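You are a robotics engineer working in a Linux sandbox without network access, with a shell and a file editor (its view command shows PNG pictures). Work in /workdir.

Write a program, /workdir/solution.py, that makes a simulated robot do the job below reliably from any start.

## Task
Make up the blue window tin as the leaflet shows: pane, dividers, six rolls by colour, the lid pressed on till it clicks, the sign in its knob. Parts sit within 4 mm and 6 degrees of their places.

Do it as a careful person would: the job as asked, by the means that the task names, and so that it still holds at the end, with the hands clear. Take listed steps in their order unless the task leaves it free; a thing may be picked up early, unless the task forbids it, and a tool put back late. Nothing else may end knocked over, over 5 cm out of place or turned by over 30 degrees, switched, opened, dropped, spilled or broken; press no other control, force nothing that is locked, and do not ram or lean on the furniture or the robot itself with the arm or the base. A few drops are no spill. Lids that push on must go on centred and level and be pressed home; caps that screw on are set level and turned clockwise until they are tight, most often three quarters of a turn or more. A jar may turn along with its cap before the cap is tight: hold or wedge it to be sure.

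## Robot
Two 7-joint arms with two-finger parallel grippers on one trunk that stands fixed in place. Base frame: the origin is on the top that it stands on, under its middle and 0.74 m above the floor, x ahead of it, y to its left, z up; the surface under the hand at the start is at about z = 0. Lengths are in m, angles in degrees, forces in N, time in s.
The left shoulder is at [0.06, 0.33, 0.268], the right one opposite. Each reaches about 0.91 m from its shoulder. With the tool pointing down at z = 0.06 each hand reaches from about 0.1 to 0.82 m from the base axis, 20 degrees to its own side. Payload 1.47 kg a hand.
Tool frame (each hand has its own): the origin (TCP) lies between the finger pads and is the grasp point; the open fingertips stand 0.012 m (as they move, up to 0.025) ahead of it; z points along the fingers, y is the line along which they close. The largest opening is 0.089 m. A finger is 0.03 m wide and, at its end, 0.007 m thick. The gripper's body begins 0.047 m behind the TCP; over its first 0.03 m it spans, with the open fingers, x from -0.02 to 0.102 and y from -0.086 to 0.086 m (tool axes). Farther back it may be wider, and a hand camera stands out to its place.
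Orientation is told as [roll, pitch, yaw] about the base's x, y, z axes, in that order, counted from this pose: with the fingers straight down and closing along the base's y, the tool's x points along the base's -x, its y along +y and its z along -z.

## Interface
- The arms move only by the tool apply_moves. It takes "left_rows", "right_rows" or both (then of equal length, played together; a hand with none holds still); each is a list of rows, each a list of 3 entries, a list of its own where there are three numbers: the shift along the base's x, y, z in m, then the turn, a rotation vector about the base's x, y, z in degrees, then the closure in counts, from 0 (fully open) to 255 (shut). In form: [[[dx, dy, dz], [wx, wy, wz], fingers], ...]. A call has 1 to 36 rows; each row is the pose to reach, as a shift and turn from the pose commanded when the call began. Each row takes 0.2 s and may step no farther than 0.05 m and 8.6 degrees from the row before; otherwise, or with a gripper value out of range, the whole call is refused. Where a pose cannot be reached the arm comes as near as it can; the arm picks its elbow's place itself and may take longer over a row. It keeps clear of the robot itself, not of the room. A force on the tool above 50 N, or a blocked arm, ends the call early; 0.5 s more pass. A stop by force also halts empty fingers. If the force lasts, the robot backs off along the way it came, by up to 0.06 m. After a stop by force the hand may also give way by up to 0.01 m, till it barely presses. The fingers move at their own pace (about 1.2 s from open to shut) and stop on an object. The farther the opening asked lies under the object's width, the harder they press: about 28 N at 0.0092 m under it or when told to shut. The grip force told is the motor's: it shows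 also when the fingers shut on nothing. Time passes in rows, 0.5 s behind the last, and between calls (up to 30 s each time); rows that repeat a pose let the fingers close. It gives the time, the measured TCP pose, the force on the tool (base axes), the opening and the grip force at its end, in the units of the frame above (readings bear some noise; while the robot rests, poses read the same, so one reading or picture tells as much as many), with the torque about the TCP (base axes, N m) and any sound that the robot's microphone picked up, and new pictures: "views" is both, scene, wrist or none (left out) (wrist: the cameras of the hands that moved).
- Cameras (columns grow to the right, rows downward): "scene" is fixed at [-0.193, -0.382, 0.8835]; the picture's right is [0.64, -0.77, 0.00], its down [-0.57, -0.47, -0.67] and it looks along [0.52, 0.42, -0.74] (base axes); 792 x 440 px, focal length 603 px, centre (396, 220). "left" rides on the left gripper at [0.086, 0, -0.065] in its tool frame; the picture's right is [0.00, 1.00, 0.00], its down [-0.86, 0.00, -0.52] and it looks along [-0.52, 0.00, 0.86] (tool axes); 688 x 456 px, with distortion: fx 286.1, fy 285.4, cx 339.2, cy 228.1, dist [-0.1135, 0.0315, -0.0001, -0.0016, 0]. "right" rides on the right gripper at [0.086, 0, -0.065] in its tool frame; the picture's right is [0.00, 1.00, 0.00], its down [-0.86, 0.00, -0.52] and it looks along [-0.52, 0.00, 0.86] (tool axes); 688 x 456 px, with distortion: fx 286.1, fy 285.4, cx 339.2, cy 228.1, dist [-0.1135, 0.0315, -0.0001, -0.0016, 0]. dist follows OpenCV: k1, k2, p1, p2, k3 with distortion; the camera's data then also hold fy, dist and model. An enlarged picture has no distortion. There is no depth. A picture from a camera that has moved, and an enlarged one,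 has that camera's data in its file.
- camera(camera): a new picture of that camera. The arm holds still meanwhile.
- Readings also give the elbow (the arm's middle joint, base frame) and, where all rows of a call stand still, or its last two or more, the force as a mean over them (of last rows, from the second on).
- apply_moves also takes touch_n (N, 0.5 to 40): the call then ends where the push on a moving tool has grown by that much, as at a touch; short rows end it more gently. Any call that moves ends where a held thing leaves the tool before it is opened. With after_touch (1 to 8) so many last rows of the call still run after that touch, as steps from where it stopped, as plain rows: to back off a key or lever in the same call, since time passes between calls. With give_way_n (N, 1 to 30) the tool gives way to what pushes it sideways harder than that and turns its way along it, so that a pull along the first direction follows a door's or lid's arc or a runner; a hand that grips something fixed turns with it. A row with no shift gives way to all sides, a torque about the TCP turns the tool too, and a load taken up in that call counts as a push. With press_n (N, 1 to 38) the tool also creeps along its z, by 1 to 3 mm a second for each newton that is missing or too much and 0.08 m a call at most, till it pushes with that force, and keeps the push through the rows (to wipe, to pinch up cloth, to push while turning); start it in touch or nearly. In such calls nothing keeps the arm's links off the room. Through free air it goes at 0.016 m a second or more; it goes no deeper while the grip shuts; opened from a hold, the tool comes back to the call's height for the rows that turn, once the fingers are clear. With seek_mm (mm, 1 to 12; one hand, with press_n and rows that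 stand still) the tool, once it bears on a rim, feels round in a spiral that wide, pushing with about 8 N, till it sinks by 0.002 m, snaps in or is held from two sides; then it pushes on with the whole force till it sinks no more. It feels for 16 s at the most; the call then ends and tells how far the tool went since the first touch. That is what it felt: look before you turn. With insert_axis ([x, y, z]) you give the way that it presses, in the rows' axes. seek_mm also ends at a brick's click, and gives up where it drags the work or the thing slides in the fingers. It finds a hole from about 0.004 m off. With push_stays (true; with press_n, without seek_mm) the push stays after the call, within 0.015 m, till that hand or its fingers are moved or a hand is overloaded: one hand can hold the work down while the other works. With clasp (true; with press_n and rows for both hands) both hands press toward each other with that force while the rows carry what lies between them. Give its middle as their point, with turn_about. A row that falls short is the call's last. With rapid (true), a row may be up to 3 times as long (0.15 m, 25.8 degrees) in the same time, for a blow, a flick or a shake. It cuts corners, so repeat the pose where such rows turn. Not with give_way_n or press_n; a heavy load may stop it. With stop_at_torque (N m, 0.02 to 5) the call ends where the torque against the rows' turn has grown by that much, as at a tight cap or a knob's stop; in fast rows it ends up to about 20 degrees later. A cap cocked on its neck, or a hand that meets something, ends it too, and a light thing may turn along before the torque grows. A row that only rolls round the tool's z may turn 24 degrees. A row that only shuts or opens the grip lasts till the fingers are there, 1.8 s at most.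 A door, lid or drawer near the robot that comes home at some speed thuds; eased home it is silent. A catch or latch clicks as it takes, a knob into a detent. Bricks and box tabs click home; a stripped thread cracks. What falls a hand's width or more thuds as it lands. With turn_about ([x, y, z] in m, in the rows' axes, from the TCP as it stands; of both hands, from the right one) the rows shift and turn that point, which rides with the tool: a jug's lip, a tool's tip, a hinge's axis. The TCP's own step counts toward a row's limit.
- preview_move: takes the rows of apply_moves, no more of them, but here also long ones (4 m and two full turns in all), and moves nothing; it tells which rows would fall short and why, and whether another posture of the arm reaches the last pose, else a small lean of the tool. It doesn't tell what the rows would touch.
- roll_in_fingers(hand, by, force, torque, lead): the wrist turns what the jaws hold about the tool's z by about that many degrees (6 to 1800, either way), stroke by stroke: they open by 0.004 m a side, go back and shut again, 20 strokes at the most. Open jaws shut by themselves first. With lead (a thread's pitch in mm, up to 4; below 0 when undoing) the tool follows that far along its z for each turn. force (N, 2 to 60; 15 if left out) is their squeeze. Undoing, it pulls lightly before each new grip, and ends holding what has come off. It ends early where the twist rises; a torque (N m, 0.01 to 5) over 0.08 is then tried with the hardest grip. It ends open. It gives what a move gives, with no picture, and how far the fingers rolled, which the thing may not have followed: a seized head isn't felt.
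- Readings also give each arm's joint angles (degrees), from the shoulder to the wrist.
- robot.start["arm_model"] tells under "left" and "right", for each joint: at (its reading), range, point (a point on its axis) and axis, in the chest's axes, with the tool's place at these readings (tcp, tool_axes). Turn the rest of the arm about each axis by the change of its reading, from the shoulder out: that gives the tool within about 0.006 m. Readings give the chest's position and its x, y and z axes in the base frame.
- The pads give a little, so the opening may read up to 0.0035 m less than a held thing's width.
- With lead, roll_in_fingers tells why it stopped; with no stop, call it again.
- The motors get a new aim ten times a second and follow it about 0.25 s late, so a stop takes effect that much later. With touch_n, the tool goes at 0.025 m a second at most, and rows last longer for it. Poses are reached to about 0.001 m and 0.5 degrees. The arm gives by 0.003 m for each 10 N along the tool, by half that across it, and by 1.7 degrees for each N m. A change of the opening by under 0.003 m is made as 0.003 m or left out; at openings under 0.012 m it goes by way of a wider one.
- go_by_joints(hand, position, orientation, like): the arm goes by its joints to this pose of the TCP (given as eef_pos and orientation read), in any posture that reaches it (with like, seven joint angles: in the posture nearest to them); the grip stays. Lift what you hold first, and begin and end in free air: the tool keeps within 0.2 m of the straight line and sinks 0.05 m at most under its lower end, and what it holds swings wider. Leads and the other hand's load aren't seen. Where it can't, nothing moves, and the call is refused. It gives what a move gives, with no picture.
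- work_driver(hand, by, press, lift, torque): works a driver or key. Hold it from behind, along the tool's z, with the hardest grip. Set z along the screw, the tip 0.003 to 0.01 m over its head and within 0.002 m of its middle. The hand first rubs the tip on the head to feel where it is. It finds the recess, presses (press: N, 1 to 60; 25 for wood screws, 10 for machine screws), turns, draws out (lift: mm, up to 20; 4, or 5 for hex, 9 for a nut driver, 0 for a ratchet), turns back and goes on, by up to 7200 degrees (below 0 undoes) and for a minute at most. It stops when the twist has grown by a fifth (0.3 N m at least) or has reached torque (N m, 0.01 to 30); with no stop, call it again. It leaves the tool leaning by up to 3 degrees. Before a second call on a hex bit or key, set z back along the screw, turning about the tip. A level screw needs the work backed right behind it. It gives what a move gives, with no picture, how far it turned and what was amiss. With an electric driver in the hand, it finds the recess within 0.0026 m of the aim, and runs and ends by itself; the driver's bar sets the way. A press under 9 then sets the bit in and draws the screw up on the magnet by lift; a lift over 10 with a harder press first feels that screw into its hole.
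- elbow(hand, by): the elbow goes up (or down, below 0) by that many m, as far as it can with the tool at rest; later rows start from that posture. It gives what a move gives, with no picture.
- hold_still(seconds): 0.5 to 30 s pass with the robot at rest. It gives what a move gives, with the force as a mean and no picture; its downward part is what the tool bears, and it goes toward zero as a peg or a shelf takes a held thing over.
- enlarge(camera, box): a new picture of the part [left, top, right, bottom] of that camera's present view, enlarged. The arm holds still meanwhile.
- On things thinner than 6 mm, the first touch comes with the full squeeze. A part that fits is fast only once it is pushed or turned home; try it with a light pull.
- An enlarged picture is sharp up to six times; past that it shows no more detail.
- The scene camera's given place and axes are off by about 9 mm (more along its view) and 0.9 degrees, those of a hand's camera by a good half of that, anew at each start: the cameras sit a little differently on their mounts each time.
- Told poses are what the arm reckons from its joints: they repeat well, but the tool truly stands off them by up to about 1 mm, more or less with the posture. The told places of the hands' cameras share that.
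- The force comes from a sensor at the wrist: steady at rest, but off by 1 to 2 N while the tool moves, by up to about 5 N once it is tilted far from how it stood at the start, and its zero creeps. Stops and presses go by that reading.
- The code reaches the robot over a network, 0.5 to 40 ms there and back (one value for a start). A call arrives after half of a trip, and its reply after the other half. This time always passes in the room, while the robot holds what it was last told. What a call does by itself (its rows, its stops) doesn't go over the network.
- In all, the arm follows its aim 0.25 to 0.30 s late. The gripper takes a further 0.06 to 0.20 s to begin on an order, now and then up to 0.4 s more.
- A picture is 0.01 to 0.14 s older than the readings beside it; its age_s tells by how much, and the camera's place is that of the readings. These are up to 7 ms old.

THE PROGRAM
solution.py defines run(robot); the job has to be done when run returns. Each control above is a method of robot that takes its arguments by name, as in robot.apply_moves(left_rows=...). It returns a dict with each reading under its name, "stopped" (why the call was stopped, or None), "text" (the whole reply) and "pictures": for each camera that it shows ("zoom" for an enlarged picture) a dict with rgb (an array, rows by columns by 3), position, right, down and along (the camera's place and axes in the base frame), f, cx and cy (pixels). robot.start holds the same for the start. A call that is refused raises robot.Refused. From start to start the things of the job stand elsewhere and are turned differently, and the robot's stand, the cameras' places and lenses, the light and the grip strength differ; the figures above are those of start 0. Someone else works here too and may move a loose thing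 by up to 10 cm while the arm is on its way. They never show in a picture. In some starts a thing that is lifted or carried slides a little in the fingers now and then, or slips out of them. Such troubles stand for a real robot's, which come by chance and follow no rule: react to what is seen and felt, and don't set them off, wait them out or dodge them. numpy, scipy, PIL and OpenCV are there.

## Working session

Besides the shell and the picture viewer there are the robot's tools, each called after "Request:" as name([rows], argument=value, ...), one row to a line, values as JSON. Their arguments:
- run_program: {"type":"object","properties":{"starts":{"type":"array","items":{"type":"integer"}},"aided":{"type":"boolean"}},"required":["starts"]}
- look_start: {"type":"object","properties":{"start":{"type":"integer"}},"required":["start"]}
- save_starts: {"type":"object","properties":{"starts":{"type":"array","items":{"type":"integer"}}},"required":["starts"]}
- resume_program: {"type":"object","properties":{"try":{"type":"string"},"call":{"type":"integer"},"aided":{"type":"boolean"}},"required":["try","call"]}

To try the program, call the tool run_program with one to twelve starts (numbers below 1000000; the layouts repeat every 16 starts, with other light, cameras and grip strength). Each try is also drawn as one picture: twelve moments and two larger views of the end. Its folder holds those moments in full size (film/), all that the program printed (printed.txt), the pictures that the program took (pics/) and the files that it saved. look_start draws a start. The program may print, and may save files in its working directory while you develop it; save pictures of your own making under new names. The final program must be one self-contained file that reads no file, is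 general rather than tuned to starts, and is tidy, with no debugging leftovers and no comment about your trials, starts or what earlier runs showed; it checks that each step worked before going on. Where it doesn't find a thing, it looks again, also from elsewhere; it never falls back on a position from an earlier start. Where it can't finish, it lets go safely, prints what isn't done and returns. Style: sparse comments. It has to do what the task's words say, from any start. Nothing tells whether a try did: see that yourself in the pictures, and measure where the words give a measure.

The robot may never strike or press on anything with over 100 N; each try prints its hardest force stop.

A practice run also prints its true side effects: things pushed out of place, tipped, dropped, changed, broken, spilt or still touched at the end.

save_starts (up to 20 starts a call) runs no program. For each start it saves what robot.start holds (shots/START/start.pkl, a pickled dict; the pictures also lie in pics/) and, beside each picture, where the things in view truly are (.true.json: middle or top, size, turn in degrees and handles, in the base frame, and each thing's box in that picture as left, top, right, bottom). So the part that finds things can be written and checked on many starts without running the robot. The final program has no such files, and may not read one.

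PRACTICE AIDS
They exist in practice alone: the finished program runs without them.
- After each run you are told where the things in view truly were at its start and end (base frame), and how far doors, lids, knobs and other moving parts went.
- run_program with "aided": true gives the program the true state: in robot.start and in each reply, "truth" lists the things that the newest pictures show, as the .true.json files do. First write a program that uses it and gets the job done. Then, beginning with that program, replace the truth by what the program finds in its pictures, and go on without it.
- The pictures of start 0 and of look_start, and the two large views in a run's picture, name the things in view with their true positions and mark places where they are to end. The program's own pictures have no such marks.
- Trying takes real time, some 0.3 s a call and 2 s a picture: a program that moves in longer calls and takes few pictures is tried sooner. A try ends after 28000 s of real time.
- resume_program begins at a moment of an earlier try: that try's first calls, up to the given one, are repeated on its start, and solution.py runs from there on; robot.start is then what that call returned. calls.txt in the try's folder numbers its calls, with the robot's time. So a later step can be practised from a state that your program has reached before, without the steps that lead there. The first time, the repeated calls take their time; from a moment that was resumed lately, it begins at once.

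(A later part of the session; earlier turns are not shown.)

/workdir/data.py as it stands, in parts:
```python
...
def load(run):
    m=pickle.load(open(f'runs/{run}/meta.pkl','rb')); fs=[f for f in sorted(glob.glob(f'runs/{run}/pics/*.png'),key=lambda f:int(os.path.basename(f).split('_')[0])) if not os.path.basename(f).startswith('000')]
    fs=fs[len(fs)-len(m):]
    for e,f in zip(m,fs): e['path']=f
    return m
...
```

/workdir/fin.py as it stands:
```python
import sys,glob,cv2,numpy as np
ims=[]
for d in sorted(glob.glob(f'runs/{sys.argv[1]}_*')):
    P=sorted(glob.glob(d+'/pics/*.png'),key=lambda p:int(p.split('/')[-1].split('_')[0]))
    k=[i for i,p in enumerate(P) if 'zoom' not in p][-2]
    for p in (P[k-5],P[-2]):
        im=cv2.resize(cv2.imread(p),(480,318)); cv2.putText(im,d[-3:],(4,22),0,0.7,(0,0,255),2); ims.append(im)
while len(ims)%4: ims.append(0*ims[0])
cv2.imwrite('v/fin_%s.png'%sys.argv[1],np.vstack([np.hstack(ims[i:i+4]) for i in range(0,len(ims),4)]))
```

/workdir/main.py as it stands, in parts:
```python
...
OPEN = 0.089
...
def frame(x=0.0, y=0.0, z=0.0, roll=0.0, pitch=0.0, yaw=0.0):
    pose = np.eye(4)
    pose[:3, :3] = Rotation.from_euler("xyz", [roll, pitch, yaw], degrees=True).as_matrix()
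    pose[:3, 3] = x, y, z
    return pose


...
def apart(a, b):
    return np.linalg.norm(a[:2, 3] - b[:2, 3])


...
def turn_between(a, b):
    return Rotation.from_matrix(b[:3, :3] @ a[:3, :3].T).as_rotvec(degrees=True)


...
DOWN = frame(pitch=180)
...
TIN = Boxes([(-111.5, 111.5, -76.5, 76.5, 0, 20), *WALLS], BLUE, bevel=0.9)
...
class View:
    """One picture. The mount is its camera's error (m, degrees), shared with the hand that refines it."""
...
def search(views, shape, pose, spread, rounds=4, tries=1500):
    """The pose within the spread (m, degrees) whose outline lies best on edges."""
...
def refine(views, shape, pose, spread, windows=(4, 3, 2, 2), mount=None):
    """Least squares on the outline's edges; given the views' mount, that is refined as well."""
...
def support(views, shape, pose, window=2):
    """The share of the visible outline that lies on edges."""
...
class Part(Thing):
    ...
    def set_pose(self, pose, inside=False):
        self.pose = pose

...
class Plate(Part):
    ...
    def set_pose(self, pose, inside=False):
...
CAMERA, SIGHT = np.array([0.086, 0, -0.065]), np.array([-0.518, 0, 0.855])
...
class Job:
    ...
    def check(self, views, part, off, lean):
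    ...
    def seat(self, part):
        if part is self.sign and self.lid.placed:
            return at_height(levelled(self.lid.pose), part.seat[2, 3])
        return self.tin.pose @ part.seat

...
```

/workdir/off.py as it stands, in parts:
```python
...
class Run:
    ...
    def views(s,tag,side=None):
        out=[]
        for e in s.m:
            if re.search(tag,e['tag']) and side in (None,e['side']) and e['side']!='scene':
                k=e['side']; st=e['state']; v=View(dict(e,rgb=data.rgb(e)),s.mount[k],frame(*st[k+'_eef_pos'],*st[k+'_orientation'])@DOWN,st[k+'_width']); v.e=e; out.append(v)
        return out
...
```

View /workdir/v/fin_044.png

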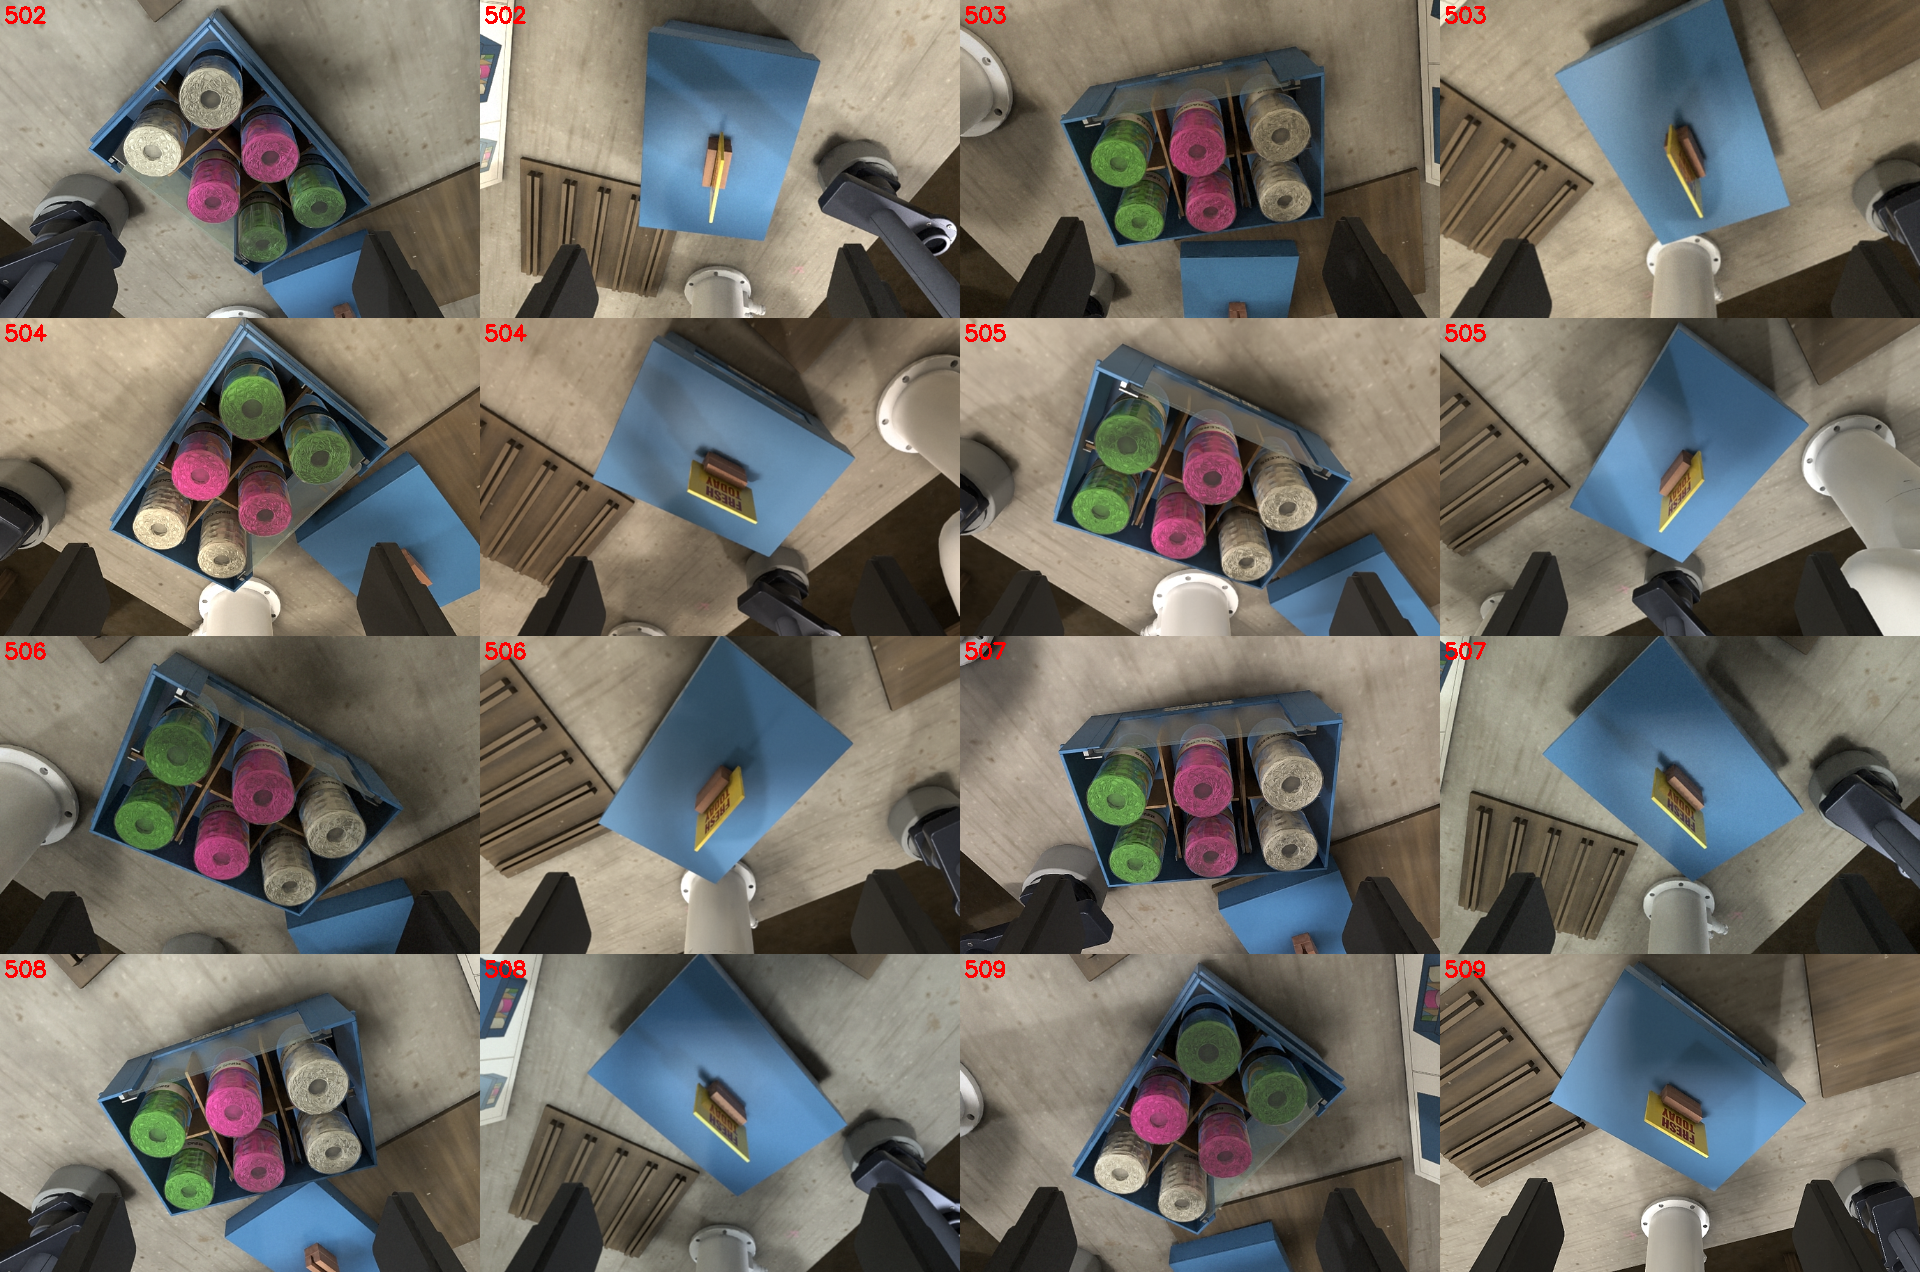

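Request:
run_program(starts=[510,511,512,513,514,515,516,517])

```text
start 510: the program ran to its end; ended at 1313 s after 694 calls; force stops 0; side effects: none; picture: runs/045_start510/film.png
truly, at the start (base frame, m): blue window tin middle [0.25, 0.144, 0.045], turned -175.0 degrees; window pane middle [0.452, 0.444, 0.05], turned -94.0 degrees; long divider middle [0.402, 0.447, 0.036], turned -94.0 degrees; short divider middle [0.3, 0.424, 0.036], turned -94.0 degrees; short divider middle [0.354, 0.48, 0.036], turned -94.0 degrees; yellow sign middle [0.252, 0.457, 0.036], turned -94.0 degrees; white cracker roll middle [0.394, -0.136, 0.057], turned -79.0 degrees; white cracker roll middle [0.477, -0.22, 0.057], turned -39.0 degrees; pink cracker roll middle [0.395, -0.221, 0.057], turned -39.0 degrees; pink cracker roll middle [0.475, -0.05, 0.057], turned -119.0 degrees; green cracker roll middle [0.393, -0.051, 0.057], turned -119.0 degrees; green cracker roll middle [0.476, -0.135, 0.057], turned -79.0 degrees; blue tin lid middle [0.216, -0.148, 0.038], turned 173.0 degrees; slotted board middle [0.352, 0.451, 0.011], turned -94.0 degrees; cracker tin leaflet middle [0.612, 0.185, 0.133], turned -90.0 degrees; roll board middle [0.342, -0.137, 0.004], turned -89.0 degrees
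truly, at the end (base frame, m): blue window tin middle [0.251, 0.145, 0.045], turned -175.0 degrees; window pane middle [0.244, 0.218, 0.046], turned -175.0 degrees; long divider middle [0.251, 0.143, 0.032], turned -175.0 degrees; short divider middle [0.287, 0.147, 0.032], turned 95.0 degrees; short divider middle [0.215, 0.14, 0.032], turned 95.0 degrees; yellow sign middle [0.251, 0.147, 0.151], turned -175.0 degrees; white cracker roll middle [0.319, 0.184, 0.053], turned 16.0 degrees; pink cracker roll middle [0.248, 0.179, 0.053], turned 38.0 degrees; green cracker roll middle [0.176, 0.171, 0.053], turned -164.0 degrees; blue tin lid middle [0.251, 0.147, 0.108], turned -175.0 degrees; slotted board middle [0.35, 0.451, 0.011], turned -94.0 degrees; roll board middle [0.342, -0.137, 0.004], turned -89.0 degrees
Trying again: the white roll seems to have been moved.
Trying again: the white roll is not where it was.
The tin is made up.

start 511: the program ran to its end; ended at 1316 s after 713 calls; force stops 0; side effects: none; picture: runs/045_start511/film.png
truly, at the start (base frame, m): blue window tin middle [0.269, 0.061, 0.045], turned -170.0 degrees; window pane middle [0.494, 0.342, 0.05], turned -82.0 degrees; long divider middle [0.445, 0.334, 0.036], turned -82.0 degrees; short divider middle [0.35, 0.29, 0.036], turned -82.0 degrees; short divider middle [0.391, 0.357, 0.036], turned -82.0 degrees; yellow sign middle [0.296, 0.312, 0.036], turned -82.0 degrees; white cracker roll middle [0.433, -0.271, 0.057], turned -80.0 degrees; white cracker roll middle [0.544, -0.379, 0.057], turned -52.0 degrees; pink cracker roll middle [0.433, -0.356, 0.057], turned -40.0 degrees; pink cracker roll middle [0.509, -0.07, 0.025], turned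 1.0 degrees; green cracker roll middle [0.438, -0.199, 0.057], turned -175.0 degrees; green cracker roll middle [0.515, -0.27, 0.057], turned -80.0 degrees; blue tin lid middle [0.301, -0.271, 0.038], turned -90.0 degrees; roll board middle [0.381, -0.271, 0.004], turned -90.0 degrees; cracker tin leaflet middle [0.65, 0.04, 0.133], turned -90.0 degrees; slotted board middle [0.395, 0.327, 0.011], turned -82.0 degrees
truly, at the end (base frame, m): blue window tin middle [0.269, 0.062, 0.045], turned -170.0 degrees; yellow sign middle [0.269, 0.063, 0.151], turned 10.0 degrees; blue tin lid middle [0.269, 0.063, 0.108], turned -170.0 degrees; roll board middle [0.381, -0.271, 0.004], turned -90.0 degrees; slotted board middle [0.394, 0.327, 0.011], turned -81.0 degrees
Trying again: the pink roll seems to have been moved.
Trying again: the pink roll is not where it was.
The tin is made up.

start 512: the program ran to its end; ended at 1241 s after 642 calls; force stops 0; side effects: none; picture: runs/045_start512/film.png
truly, at the start (base frame, m): blue window tin middle [0.314, 0.148, 0.045], turned 152.0 degrees; window pane middle [0.493, 0.438, 0.05], turned -92.0 degrees; long divider middle [0.443, 0.44, 0.036], turned -92.0 degrees; short divider middle [0.342, 0.415, 0.036], turned -92.0 degrees; short divider middle [0.394, 0.473, 0.036], turned -92.0 degrees; yellow sign middle [0.293, 0.447, 0.036], turned -92.0 degrees; white cracker roll middle [0.386, -0.199, 0.057], turned 97.0 degrees; white cracker roll middle [0.458, -0.265, 0.057], turned 120.0 degrees; pink cracker roll middle [0.356, -0.355, 0.025], turned 174.0 degrees; pink cracker roll middle [0.471, -0.074, 0.057], turned -126.0 degrees; green cracker roll middle [0.379, -0.058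, 0.057], turned 79.0 degrees; green cracker roll middle [0.462, -0.158, 0.057], turned -86.0 degrees; blue tin lid middle [0.209, -0.136, 0.038], turned 88.0 degrees; roll board middle [0.329, -0.145, 0.004], turned -96.0 degrees; cracker tin leaflet middle [0.628, 0.136, 0.133], turned -96.0 degrees; slotted board middle [0.393, 0.443, 0.011], turned -92.0 degrees
truly, at the end (base frame, m): blue window tin middle [0.315, 0.15, 0.045], turned 151.0 degrees; window pane middle [0.349, 0.214, 0.046], turned 151.0 degrees; short divider middle [0.345, 0.131, 0.032], turned 61.0 degrees; short divider middle [0.282, 0.166, 0.032], turned 61.0 degrees; yellow sign middle [0.316, 0.152, 0.151], turned 151.0 degrees; white cracker roll middle [0.394, 0.144, 0.053], turned -175.0 degrees; pink cracker roll middle [0.33, 0.18, 0.053], turned -153.0 degrees; green cracker roll middle [0.267, 0.213, 0.053], turned -42.0 degrees; blue tin lid middle [0.316, 0.151, 0.108], turned 151.0 degrees; roll board middle [0.329, -0.145, 0.004], turned -96.0 degrees; slotted board middle [0.392, 0.442, 0.011], turned -93.0 degrees
The tin is made up.

start 513: the program ran to its end; ended at 1155 s after 597 calls; force stops 0; side effects: none; picture: runs/045_start513/film.png
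truly, at the start (base frame, m): blue window tin middle [0.264, 0.015, 0.045], turned 14.0 degrees; window pane middle [0.479, 0.307, 0.05], turned -84.0 degrees; long divider middle [0.429, 0.302, 0.036], turned -84.0 degrees; short divider middle [0.333, 0.261, 0.036], turned -84.0 degrees; short divider middle [0.376, 0.326, 0.036], turned -84.0 degrees; yellow sign middle [0.28, 0.286, 0.036], turned -84.0 degrees; white cracker roll middle [0.422, -0.288, 0.057], turned -80.0 degrees; white cracker roll middle [0.528, -0.405, 0.057], turned -15.0 degrees; pink cracker roll middle [0.441, -0.407, 0.057], turned 144.0 degrees; pink cracker roll middle [0.504, -0.203, 0.057], turned -120.0 degrees; green cracker roll middle [0.422, -0.203, 0.057], turned -120.0 degrees; green cracker roll middle [0.504, -0.288, 0.057], turned -80.0 degrees; blue tin lid middle [0.29, -0.288, 0.038], turned -90.0 degrees; roll board middle [0.37, -0.288, 0.004], turned -90.0 degrees; cracker tin leaflet middle [0.637, 0.026, 0.133], turned -89.0 degrees; slotted board middle [0.38, 0.296, 0.011], turned -84.0 degrees
truly, at the end (base frame, m): blue window tin middle [0.265, 0.016, 0.045], turned 14.0 degrees; window pane middle [0.282, -0.055, 0.046], turned 14.0 degrees; short divider middle [0.3, 0.025, 0.032], turned -77.0 degrees; short divider middle [0.23, 0.009, 0.032], turned -76.0 degrees; yellow sign middle [0.265, 0.014, 0.151], turned 14.0 degrees; white cracker roll middle [0.203, -0.035, 0.053], turned 25.0 degrees; pink cracker roll middle [0.274, -0.016, 0.053], turned -91.0 degrees; green cracker roll middle [0.343, 0.001, 0.053], turned -37.0 degrees; blue tin lid middle [0.265, 0.014, 0.108], turned -166.0 degrees; roll board middle [0.37, -0.288, 0.004],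 turned -90.0 degrees; slotted board middle [0.379, 0.296, 0.011], turned -84.0 degrees
The tin is made up.

start 514: the program ran to its end; ended at 1277 s after 675 calls; force stops 0; side effects: none; picture: runs/045_start514/film.png
truly, at the start (base frame, m): blue window tin middle [0.214, 0.095, 0.045], turned 8.0 degrees; window pane middle [0.422, 0.351, 0.05], turned -92.0 degrees; long divider middle [0.372, 0.354, 0.036], turned -92.0 degrees; short divider middle [0.271, 0.328, 0.036], turned -92.0 degrees; short divider middle [0.323, 0.386, 0.036], turned -92.0 degrees; yellow sign middle [0.222, 0.36, 0.036], turned -92.0 degrees; white cracker roll middle [0.398, -0.251, 0.057], turned -78.0 degrees; white cracker roll middle [0.484, -0.332, 0.057], turned -38.0 degrees; pink cracker roll middle [0.402, -0.336, 0.057], turned -38.0 degrees; pink cracker roll middle [0.477, -0.162, 0.057], turned -118.0 degrees; green cracker roll middle [0.395, -0.166, 0.057], turned -118.0 degrees; green cracker roll middle [0.48, -0.247, 0.057], turned -78.0 degrees; blue tin lid middle [0.238, -0.22, 0.037], turned 90.0 degrees; roll board middle [0.346, -0.253, 0.004], turned -88.0 degrees; cracker tin leaflet middle [0.61, 0.082, 0.133], turned -86.0 degrees; slotted board middle [0.322, 0.356, 0.011], turned -92.0 degrees
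truly, at the end (base frame, m): blue window tin middle [0.215, 0.095, 0.045], turned 8.0 degrees; window pane middle [0.226, 0.024, 0.046], turned -172.0 degrees; short divider middle [0.178, 0.092, 0.032], turned 98.0 degrees; short divider middle [0.251, 0.101, 0.032], turned 98.0 degrees; yellow sign middle [0.216, 0.093, 0.151], turned -172.0 degrees; white cracker roll middle [0.147, 0.051, 0.053], turned 62.0 degrees; pink cracker roll middle [0.219, 0.062, 0.053], turned 63.0 degrees; green cracker roll middle [0.291, 0.073, 0.053], turned -1.0 degrees; blue tin lid middle [0.215, 0.093, 0.108], turned 9.0 degrees; roll board middle [0.346, -0.253, 0.004], turned -88.0 degrees; slotted board middle [0.321, 0.356, 0.011], turned -93.0 degrees
The tin is made up.

start 515: the program ran to its end; ended at 1331 s after 755 calls; force stops 0; side effects: none; picture: runs/045_start515/film.png
truly, at the start (base frame, m): blue window tin middle [0.225, 0.0, 0.045], turned -155.0 degrees; window pane middle [0.433, 0.293, 0.05], turned -85.0 degrees; long divider middle [0.384, 0.288, 0.036], turned -85.0 degrees; short divider middle [0.287, 0.249, 0.036], turned -85.0 degrees; short divider middle [0.331, 0.313, 0.036], turned -85.0 degrees; yellow sign middle [0.234, 0.274, 0.036], turned -85.0 degrees; white cracker roll middle [0.41, -0.309, 0.057], turned -65.0 degrees; white cracker roll middle [0.512, -0.37, 0.057], turned -25.0 degrees; pink cracker roll middle [0.432, -0.391, 0.057], turned -25.0 degrees; pink cracker roll middle [0.496, -0.099, 0.049], turned 6.0 degrees; green cracker roll middle [0.388, -0.227, 0.057], turned -105.0 degrees; green cracker roll middle [0.489, -0.287, 0.057], turned -65.0 degrees; blue tin lid middle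 [0.283, -0.343, 0.038], turned -75.0 degrees; roll board middle [0.36, -0.322, 0.004], turned -75.0 degrees; cracker tin leaflet middle [0.612, 0.076, 0.133], turned -83.0 degrees; slotted board middle [0.334, 0.283, 0.011], turned -85.0 degrees
truly, at the end (base frame, m): blue window tin middle [0.226, 0.0, 0.045], turned -154.0 degrees; window pane middle [0.194, 0.065, 0.046], turned 26.0 degrees; short divider middle [0.195, -0.018, 0.032], turned -64.0 degrees; yellow sign middle [0.226, 0.002, 0.151], turned 26.0 degrees; green cracker roll middle [0.147, -0.002, 0.053], turned -8.0 degrees; blue tin lid middle [0.225, 0.002, 0.108], turned 26.0 degrees; roll board middle [0.36, -0.322, 0.004], turned -75.0 degrees; slotted board middle [0.332, 0.283, 0.011], turned -84.0 degrees
Trying again: the pink roll seems to have been moved.
Trying again: the pink roll is not where it was.
The tin is made up.

start 516: the program ran to its end; ended at 1377 s after 744 calls; force stops 0; side effects: none; picture: runs/045_start516/film.png
truly, at the start (base frame, m): blue window tin middle [0.212, -0.036, 0.045], turned -12.0 degrees; window pane middle [0.399, 0.305, 0.05], turned -88.0 degrees; long divider middle [0.349, 0.303, 0.036], turned -88.0 degrees; short divider middle [0.251, 0.269, 0.036], turned -88.0 degrees; short divider middle [0.298, 0.331, 0.036], turned -88.0 degrees; yellow sign middle [0.199, 0.296, 0.036], turned -88.0 degrees; white cracker roll middle [0.402, -0.305, 0.057], turned -71.0 degrees; white cracker roll middle [0.53, -0.477, 0.025], turned 10.0 degrees; pink cracker roll middle [0.415, -0.389, 0.057], turned -31.0 degrees; pink cracker roll middle [0.47, -0.209, 0.057], turned -111.0 degrees; green cracker roll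 middle [0.389, -0.221, 0.057], turned -111.0 degrees; green cracker roll middle [0.495, -0.293, 0.057], turned -44.0 degrees; blue tin lid middle [0.271, -0.325, 0.038], turned -81.0 degrees; cracker tin leaflet middle [0.585, 0.019, 0.133], turned -84.0 degrees; roll board middle [0.35, -0.313, 0.004], turned -81.0 degrees; slotted board middle [0.299, 0.301, 0.011], turned -88.0 degrees
truly, at the end (base frame, m): blue window tin middle [0.211, -0.035, 0.045], turned -11.0 degrees; window pane middle [0.197, -0.107, 0.046], turned -11.0 degrees; short divider middle [0.247, -0.041, 0.032], turned -102.0 degrees; short divider middle [0.176, -0.026, 0.032], turned -102.0 degrees; yellow sign middle [0.21, -0.037, 0.151], turned -12.0 degrees; white cracker roll middle [0.133, -0.051, 0.053], turned -91.0 degrees; pink cracker roll middle [0.205, -0.067, 0.053], turned 46.0 degrees; green cracker roll middle [0.275, -0.082, 0.053], turned 35.0 degrees; blue tin lid middle [0.211, -0.037, 0.108], turned -11.0 degrees; slotted board middle [0.299, 0.301, 0.011], turned -88.0 degrees; roll board middle [0.35, -0.313, 0.004], turned -81.0 degrees
The tin is made up.

start 517: the program ran to its end; ended at 1263 s after 664 calls; force stops 0; side effects: none; picture: runs/045_start517/film.png
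truly, at the start (base frame, m): blue window tin middle [0.234, 0.071, 0.045], turned 102.0 degrees; window pane middle [0.451, 0.394, 0.05], turned -86.0 degrees; long divider middle [0.401, 0.391, 0.036], turned -86.0 degrees; short divider middle [0.303, 0.354, 0.036], turned -86.0 degrees; short divider middle [0.349, 0.417, 0.036], turned -86.0 degrees; yellow sign middle [0.251, 0.381, 0.036], turned -86.0 degrees; white cracker roll middle [0.45, -0.246, 0.057], turned -79.0 degrees; white cracker roll middle [0.554, -0.322, 0.057], turned 81.0 degrees; pink cracker roll middle [0.452, -0.331, 0.057], turned -39.0 degrees; pink cracker roll middle [0.498, -0.03, 0.049], turned -10.0 degrees; green cracker roll middle [0.448, -0.161, 0.057], turned -119.0 degrees; green cracker roll middle [0.532, -0.244, 0.057], turned -79.0 degrees; blue tin lid middle [0.318, -0.249, 0.038], turned -89.0 degrees; cracker tin leaflet middle [0.633, 0.119, 0.133], turned -87.0 degrees; roll board middle [0.398, -0.247, 0.004], turned -89.0 degrees; slotted board middle [0.351, 0.388, 0.011], turned -86.0 degrees
truly, at the end (base frame, m): blue window tin middle [0.235, 0.072, 0.045], turned 102.0 degrees; yellow sign middle [0.237, 0.072, 0.151], turned 102.0 degrees; blue tin lid middle [0.236, 0.072, 0.108], turned -78.0 degrees; slotted board middle [0.351, 0.388, 0.011], turned -86.0 degrees; roll board middle [0.398, -0.247, 0.004], turned -89.0 degrees
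The tin is made up.
```

```bash
cd /workdir; python3 fin.py 045; cat > meas.py <<'E'
import sys,glob,json,warnings
warnings.simplefilter('ignore')
from main import *
np.set_printoptions(suppress=True,linewidth=200,precision=1)
END={502:(.222,.012,-73),503:(.281,.164,167),504:(.238,-.13,11),505:(.217,-.148,115),506:(.265,.188,109),507:(.225,.079,165),508:(.274,.016,167),509:(.334,.187,28),
510:(.251,.145,-175),511:(.269,.062,-170),512:(.315,.15,151),513:(.265,.016,14),514:(.215,.095,8),515:(.226,0,-154),516:(.211,-.035,-11),517:(.235,.072,102)}
class R: start=__import__('pickle').load(open('shots/0/start.pkl','rb'))
for d in sorted(glob.glob('runs/04[45]_*')):
    P=sorted(glob.glob(d+'/pics/*.png'),key=lambda p:int(p.split('/')[-1].split('_')[0]))
    k=[i for i,p in enumerate(P) if 'zoom' not in p][-2]; mount=np.zeros(6); views=[]
    for p in P[k-6:k-3]:
        c=json.load(open(p[:-3]+'json')); c['rgb']=cv2.imread(p)[...,::-1]
        r=c['right']; tool=frame(yaw=np.degrees(np.arctan2(-r[0],r[1])))@DOWN; tool[:3,3]=np.array(c['position'])-tool[:3,:3]@CAMERA
        views.append(View(c,mount,tool,OPEN))
    x,y,a=END[int(d[-3:])]; res=[]; sp=[0.012,0.012,0,0,0,4]
    for ro,pi in product((0,-1,1),repeat=2):
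        mount[:]=0,0,0,ro,pi,0
        t=refine(views,TIN,search(views,TIN,frame(x,y,yaw=a),sp),sp,(16,12,8,5,3,2,2),mount); res.append((support(views,TIN,t),t,mount.copy()))
    s,t,m=max(res,key=lambda r:r[0]); mount[:]=m; j=Job(R); j.tin.pose=t; off=[]; ang=[]
    for p in j.parts[:10]:
        p.set_pose(j.seat(p),True); p.placed=True; j.check(views,p,.004,6)
        off.append(np.nan if p.pose is None else apart(p.pose,j.seat(p))*1000); ang.append(np.nan if p.pose is None else np.linalg.norm(turn_between(p.pose,j.seat(p))))
    print(d[-3:],'%.2f'%s,np.array(off),'plates max deg %.1f'%max(ang[:4]))
E
python3 meas.py; cmp main.py solution.py && echo same; cmp runs/045_start517/solution.py solution.py && echo same-as-run; grep -n "open(\|import \|truth" solution.py; awk 'length>140 {print FNR": "length}' solution.py; grep -c "#" solution.py; grep -n "#" solution.py | cut -c1-160
```

```text
502 0.86 [0.2 0.7 0.4 nan 0.5 0.8 1.  0.6 0.2 0.7] plates max deg 0.3
503 0.81 [0.9 0.9 0.1 0.7 0.4 0.4 0.3 1.7 0.4 1.1] plates max deg 0.3
504 0.85 [0.3 0.4 1.6 1.3 0.7 1.8 0.9 0.3 0.8 0.4] plates max deg 2.0
505 0.86 [0.5 0.1 0.6 0.5 1.4 1.  1.5 0.9 1.6 0.8] plates max deg 0.2
506 0.86 [0.2 0.1 0.1 0.2 1.2 0.2 0.3 1.  0.9 0.9] plates max deg 0.3
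507 0.88 [0.5 0.8 0.4 0.1 0.1 1.2 0.3 1.  0.2 0.7] plates max deg 0.3
508 0.88 [0.6 0.9 0.1 0.8 0.8 1.1 0.3 1.1 1.5 0.4] plates max deg 0.4
509 0.87 [0.  0.1 0.4 0.2 0.8 0.6 1.3 0.3 0.8 1.2] plates max deg 0.7
510 0.84 [0.1 0.4 0.  0.3 0.5 0.3 0.6 1.4 1.1 0.9] plates max deg 0.2
511 0.83 [1.3 0.2 0.2 0.  0.9 0.4 1.8 0.6 1.  1.6] plates max deg 0.4
512 0.85 [0.6 0.9 0.  0.3 0.7 0.7 0.7 1.2 1.2 0.1] plates max deg 0.6
513 0.86 [0.6 0.8 0.3 0.2 0.8 1.6 0.8 1.5 0.3 0.6] plates max deg 0.4
514 0.85 [0.4 0.9 nan 0.6 0.6 1.2 0.4 0.3 0.7 0.2] plates max deg 0.2
515 0.88 [0.1 nan 0.6 0.3 0.8 1.1 0.5 1.3 0.9 1. ] plates max deg 0.4
516 0.77 [0.4 0.6 0.4 0.6 1.1 2.6 0.4 0.2 0.7 0.2] plates max deg 0.3
517 0.88 [0.5 0.8 nan 0.1 0.4 1.4 1.1 0.6 0.8 0.3] plates max deg 0.3
same
same-as-run
2:from collections import namedtuple
3:from contextlib import suppress
4:from functools import lru_cache
5:from itertools import product
7:import cv2
8:import numpy as np
9:from scipy.optimize import linear_sum_assignment
10:from scipy.spatial.distance import cdist
11:from scipy.spatial.transform import Rotation
663: 142
1041: 141
1155: 141
1163: 142
12
73:# Weights of log red, green and blue that are higher on a thing than beside it.
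256:        # The pane is bluer than the table, but less blue than the tin.
507:        # If it was just seen here, a fallen plate may be hiding it.
516:            # Its lower edge may be hidden.
547:        # The more the fingers lean, the deeper they must reach past the edges.
616:            # Across the dividers, only its upper end may be clear of the tin's walls.
713:                # High poses are reached by the joints, which keeps farther from the limits than rows do.
853:# The hand's turn, tilt and spin in a nudge.
862:        # The wall behind the leaflet and the shelf to its right; they are taken to be near until it is seen.
909:    # Finding things
1145:    # Handling things
1412:            # Its back end runs close by the wall, and the fingers must stay over the long divider.
```

View /workdir/v/fin_045.png

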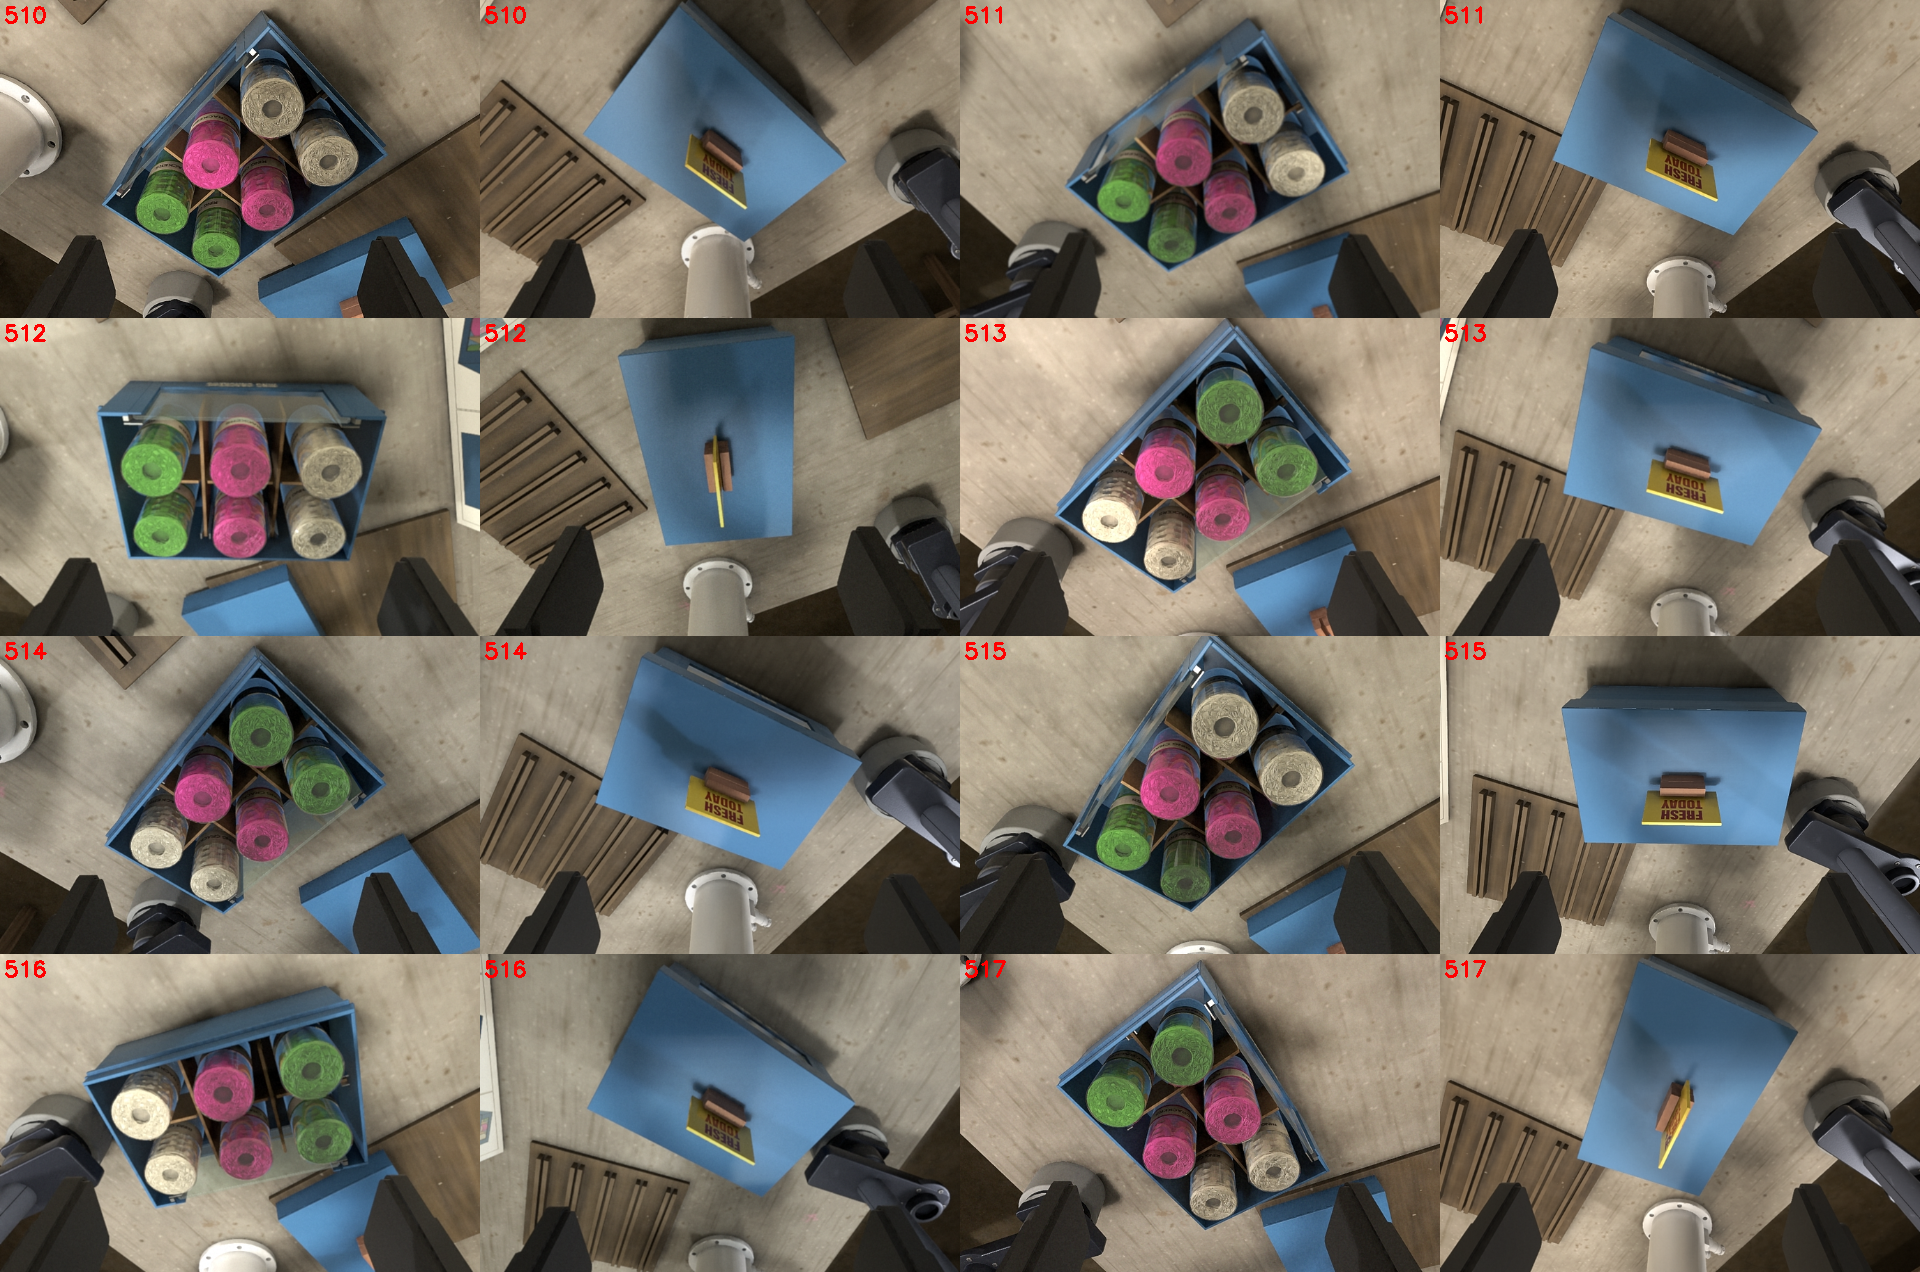

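View /workdir/runs/045_start516/film.png

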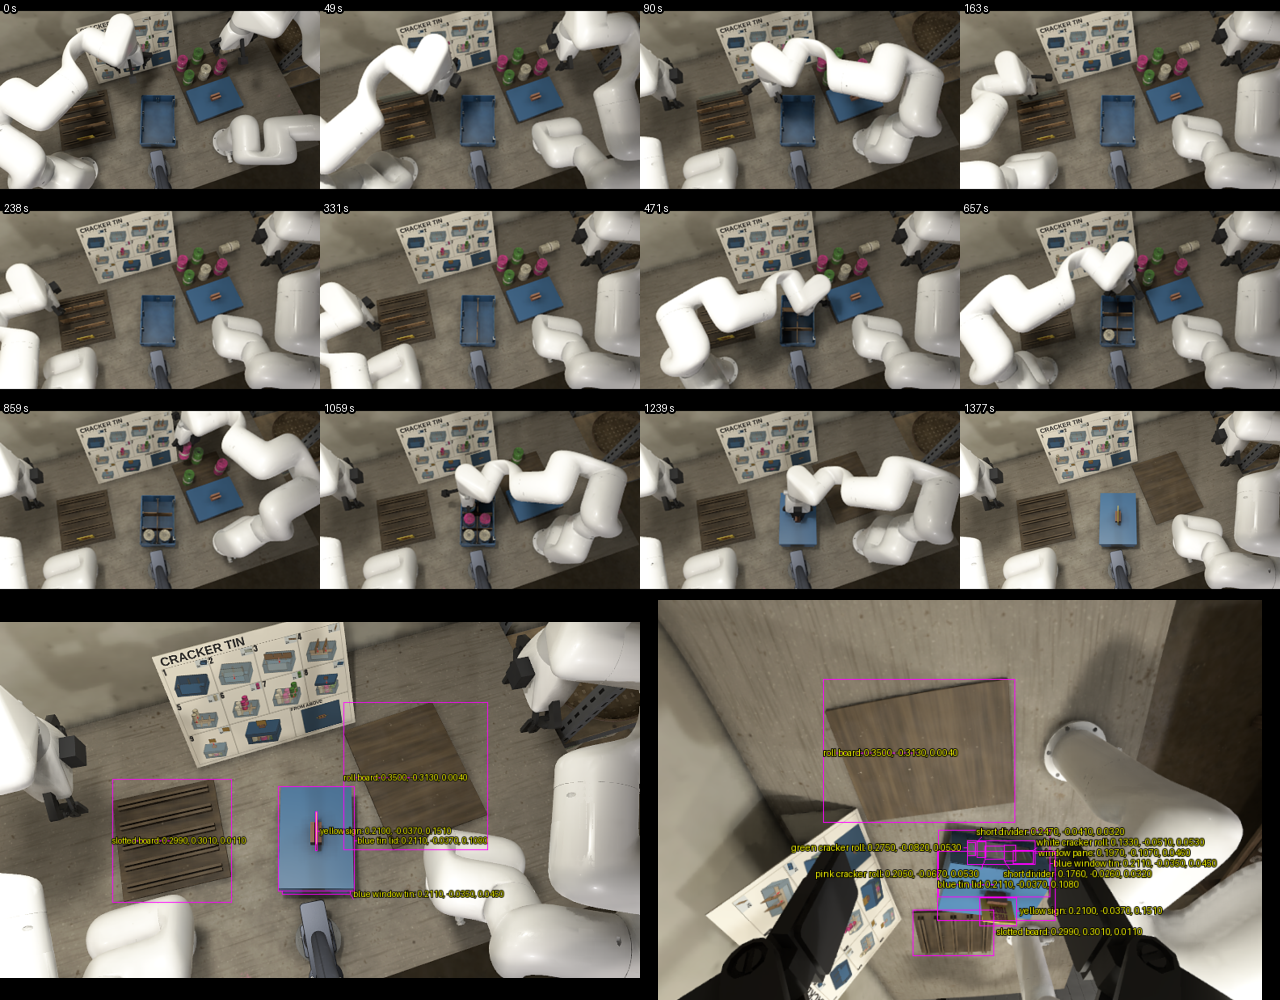

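```bash
cd /workdir && sed -e "s/glob.glob('runs\/04\[45\]_\*')/[g for g in glob.glob('runs\/04[45]_*') if g[-3:] in ('502','514','515','517')]/" -e "s/if 'zoom' not in p\]\[-2\]/if 'zoom' not in p][11]+8/" -e "s/j.parts\[:10\]/j.parts[:4]/" meas.py > meas2.py && python3 meas2.py
```

```text
502 0.94 [0.2 nan nan nan] plates max deg 0.3
514 0.95 [0.2 nan nan nan] plates max deg 0.1
515 0.96 [ 0. nan nan nan] plates max deg 0.2
517 0.88 [0.1 nan nan nan] plates max deg 0.2
```

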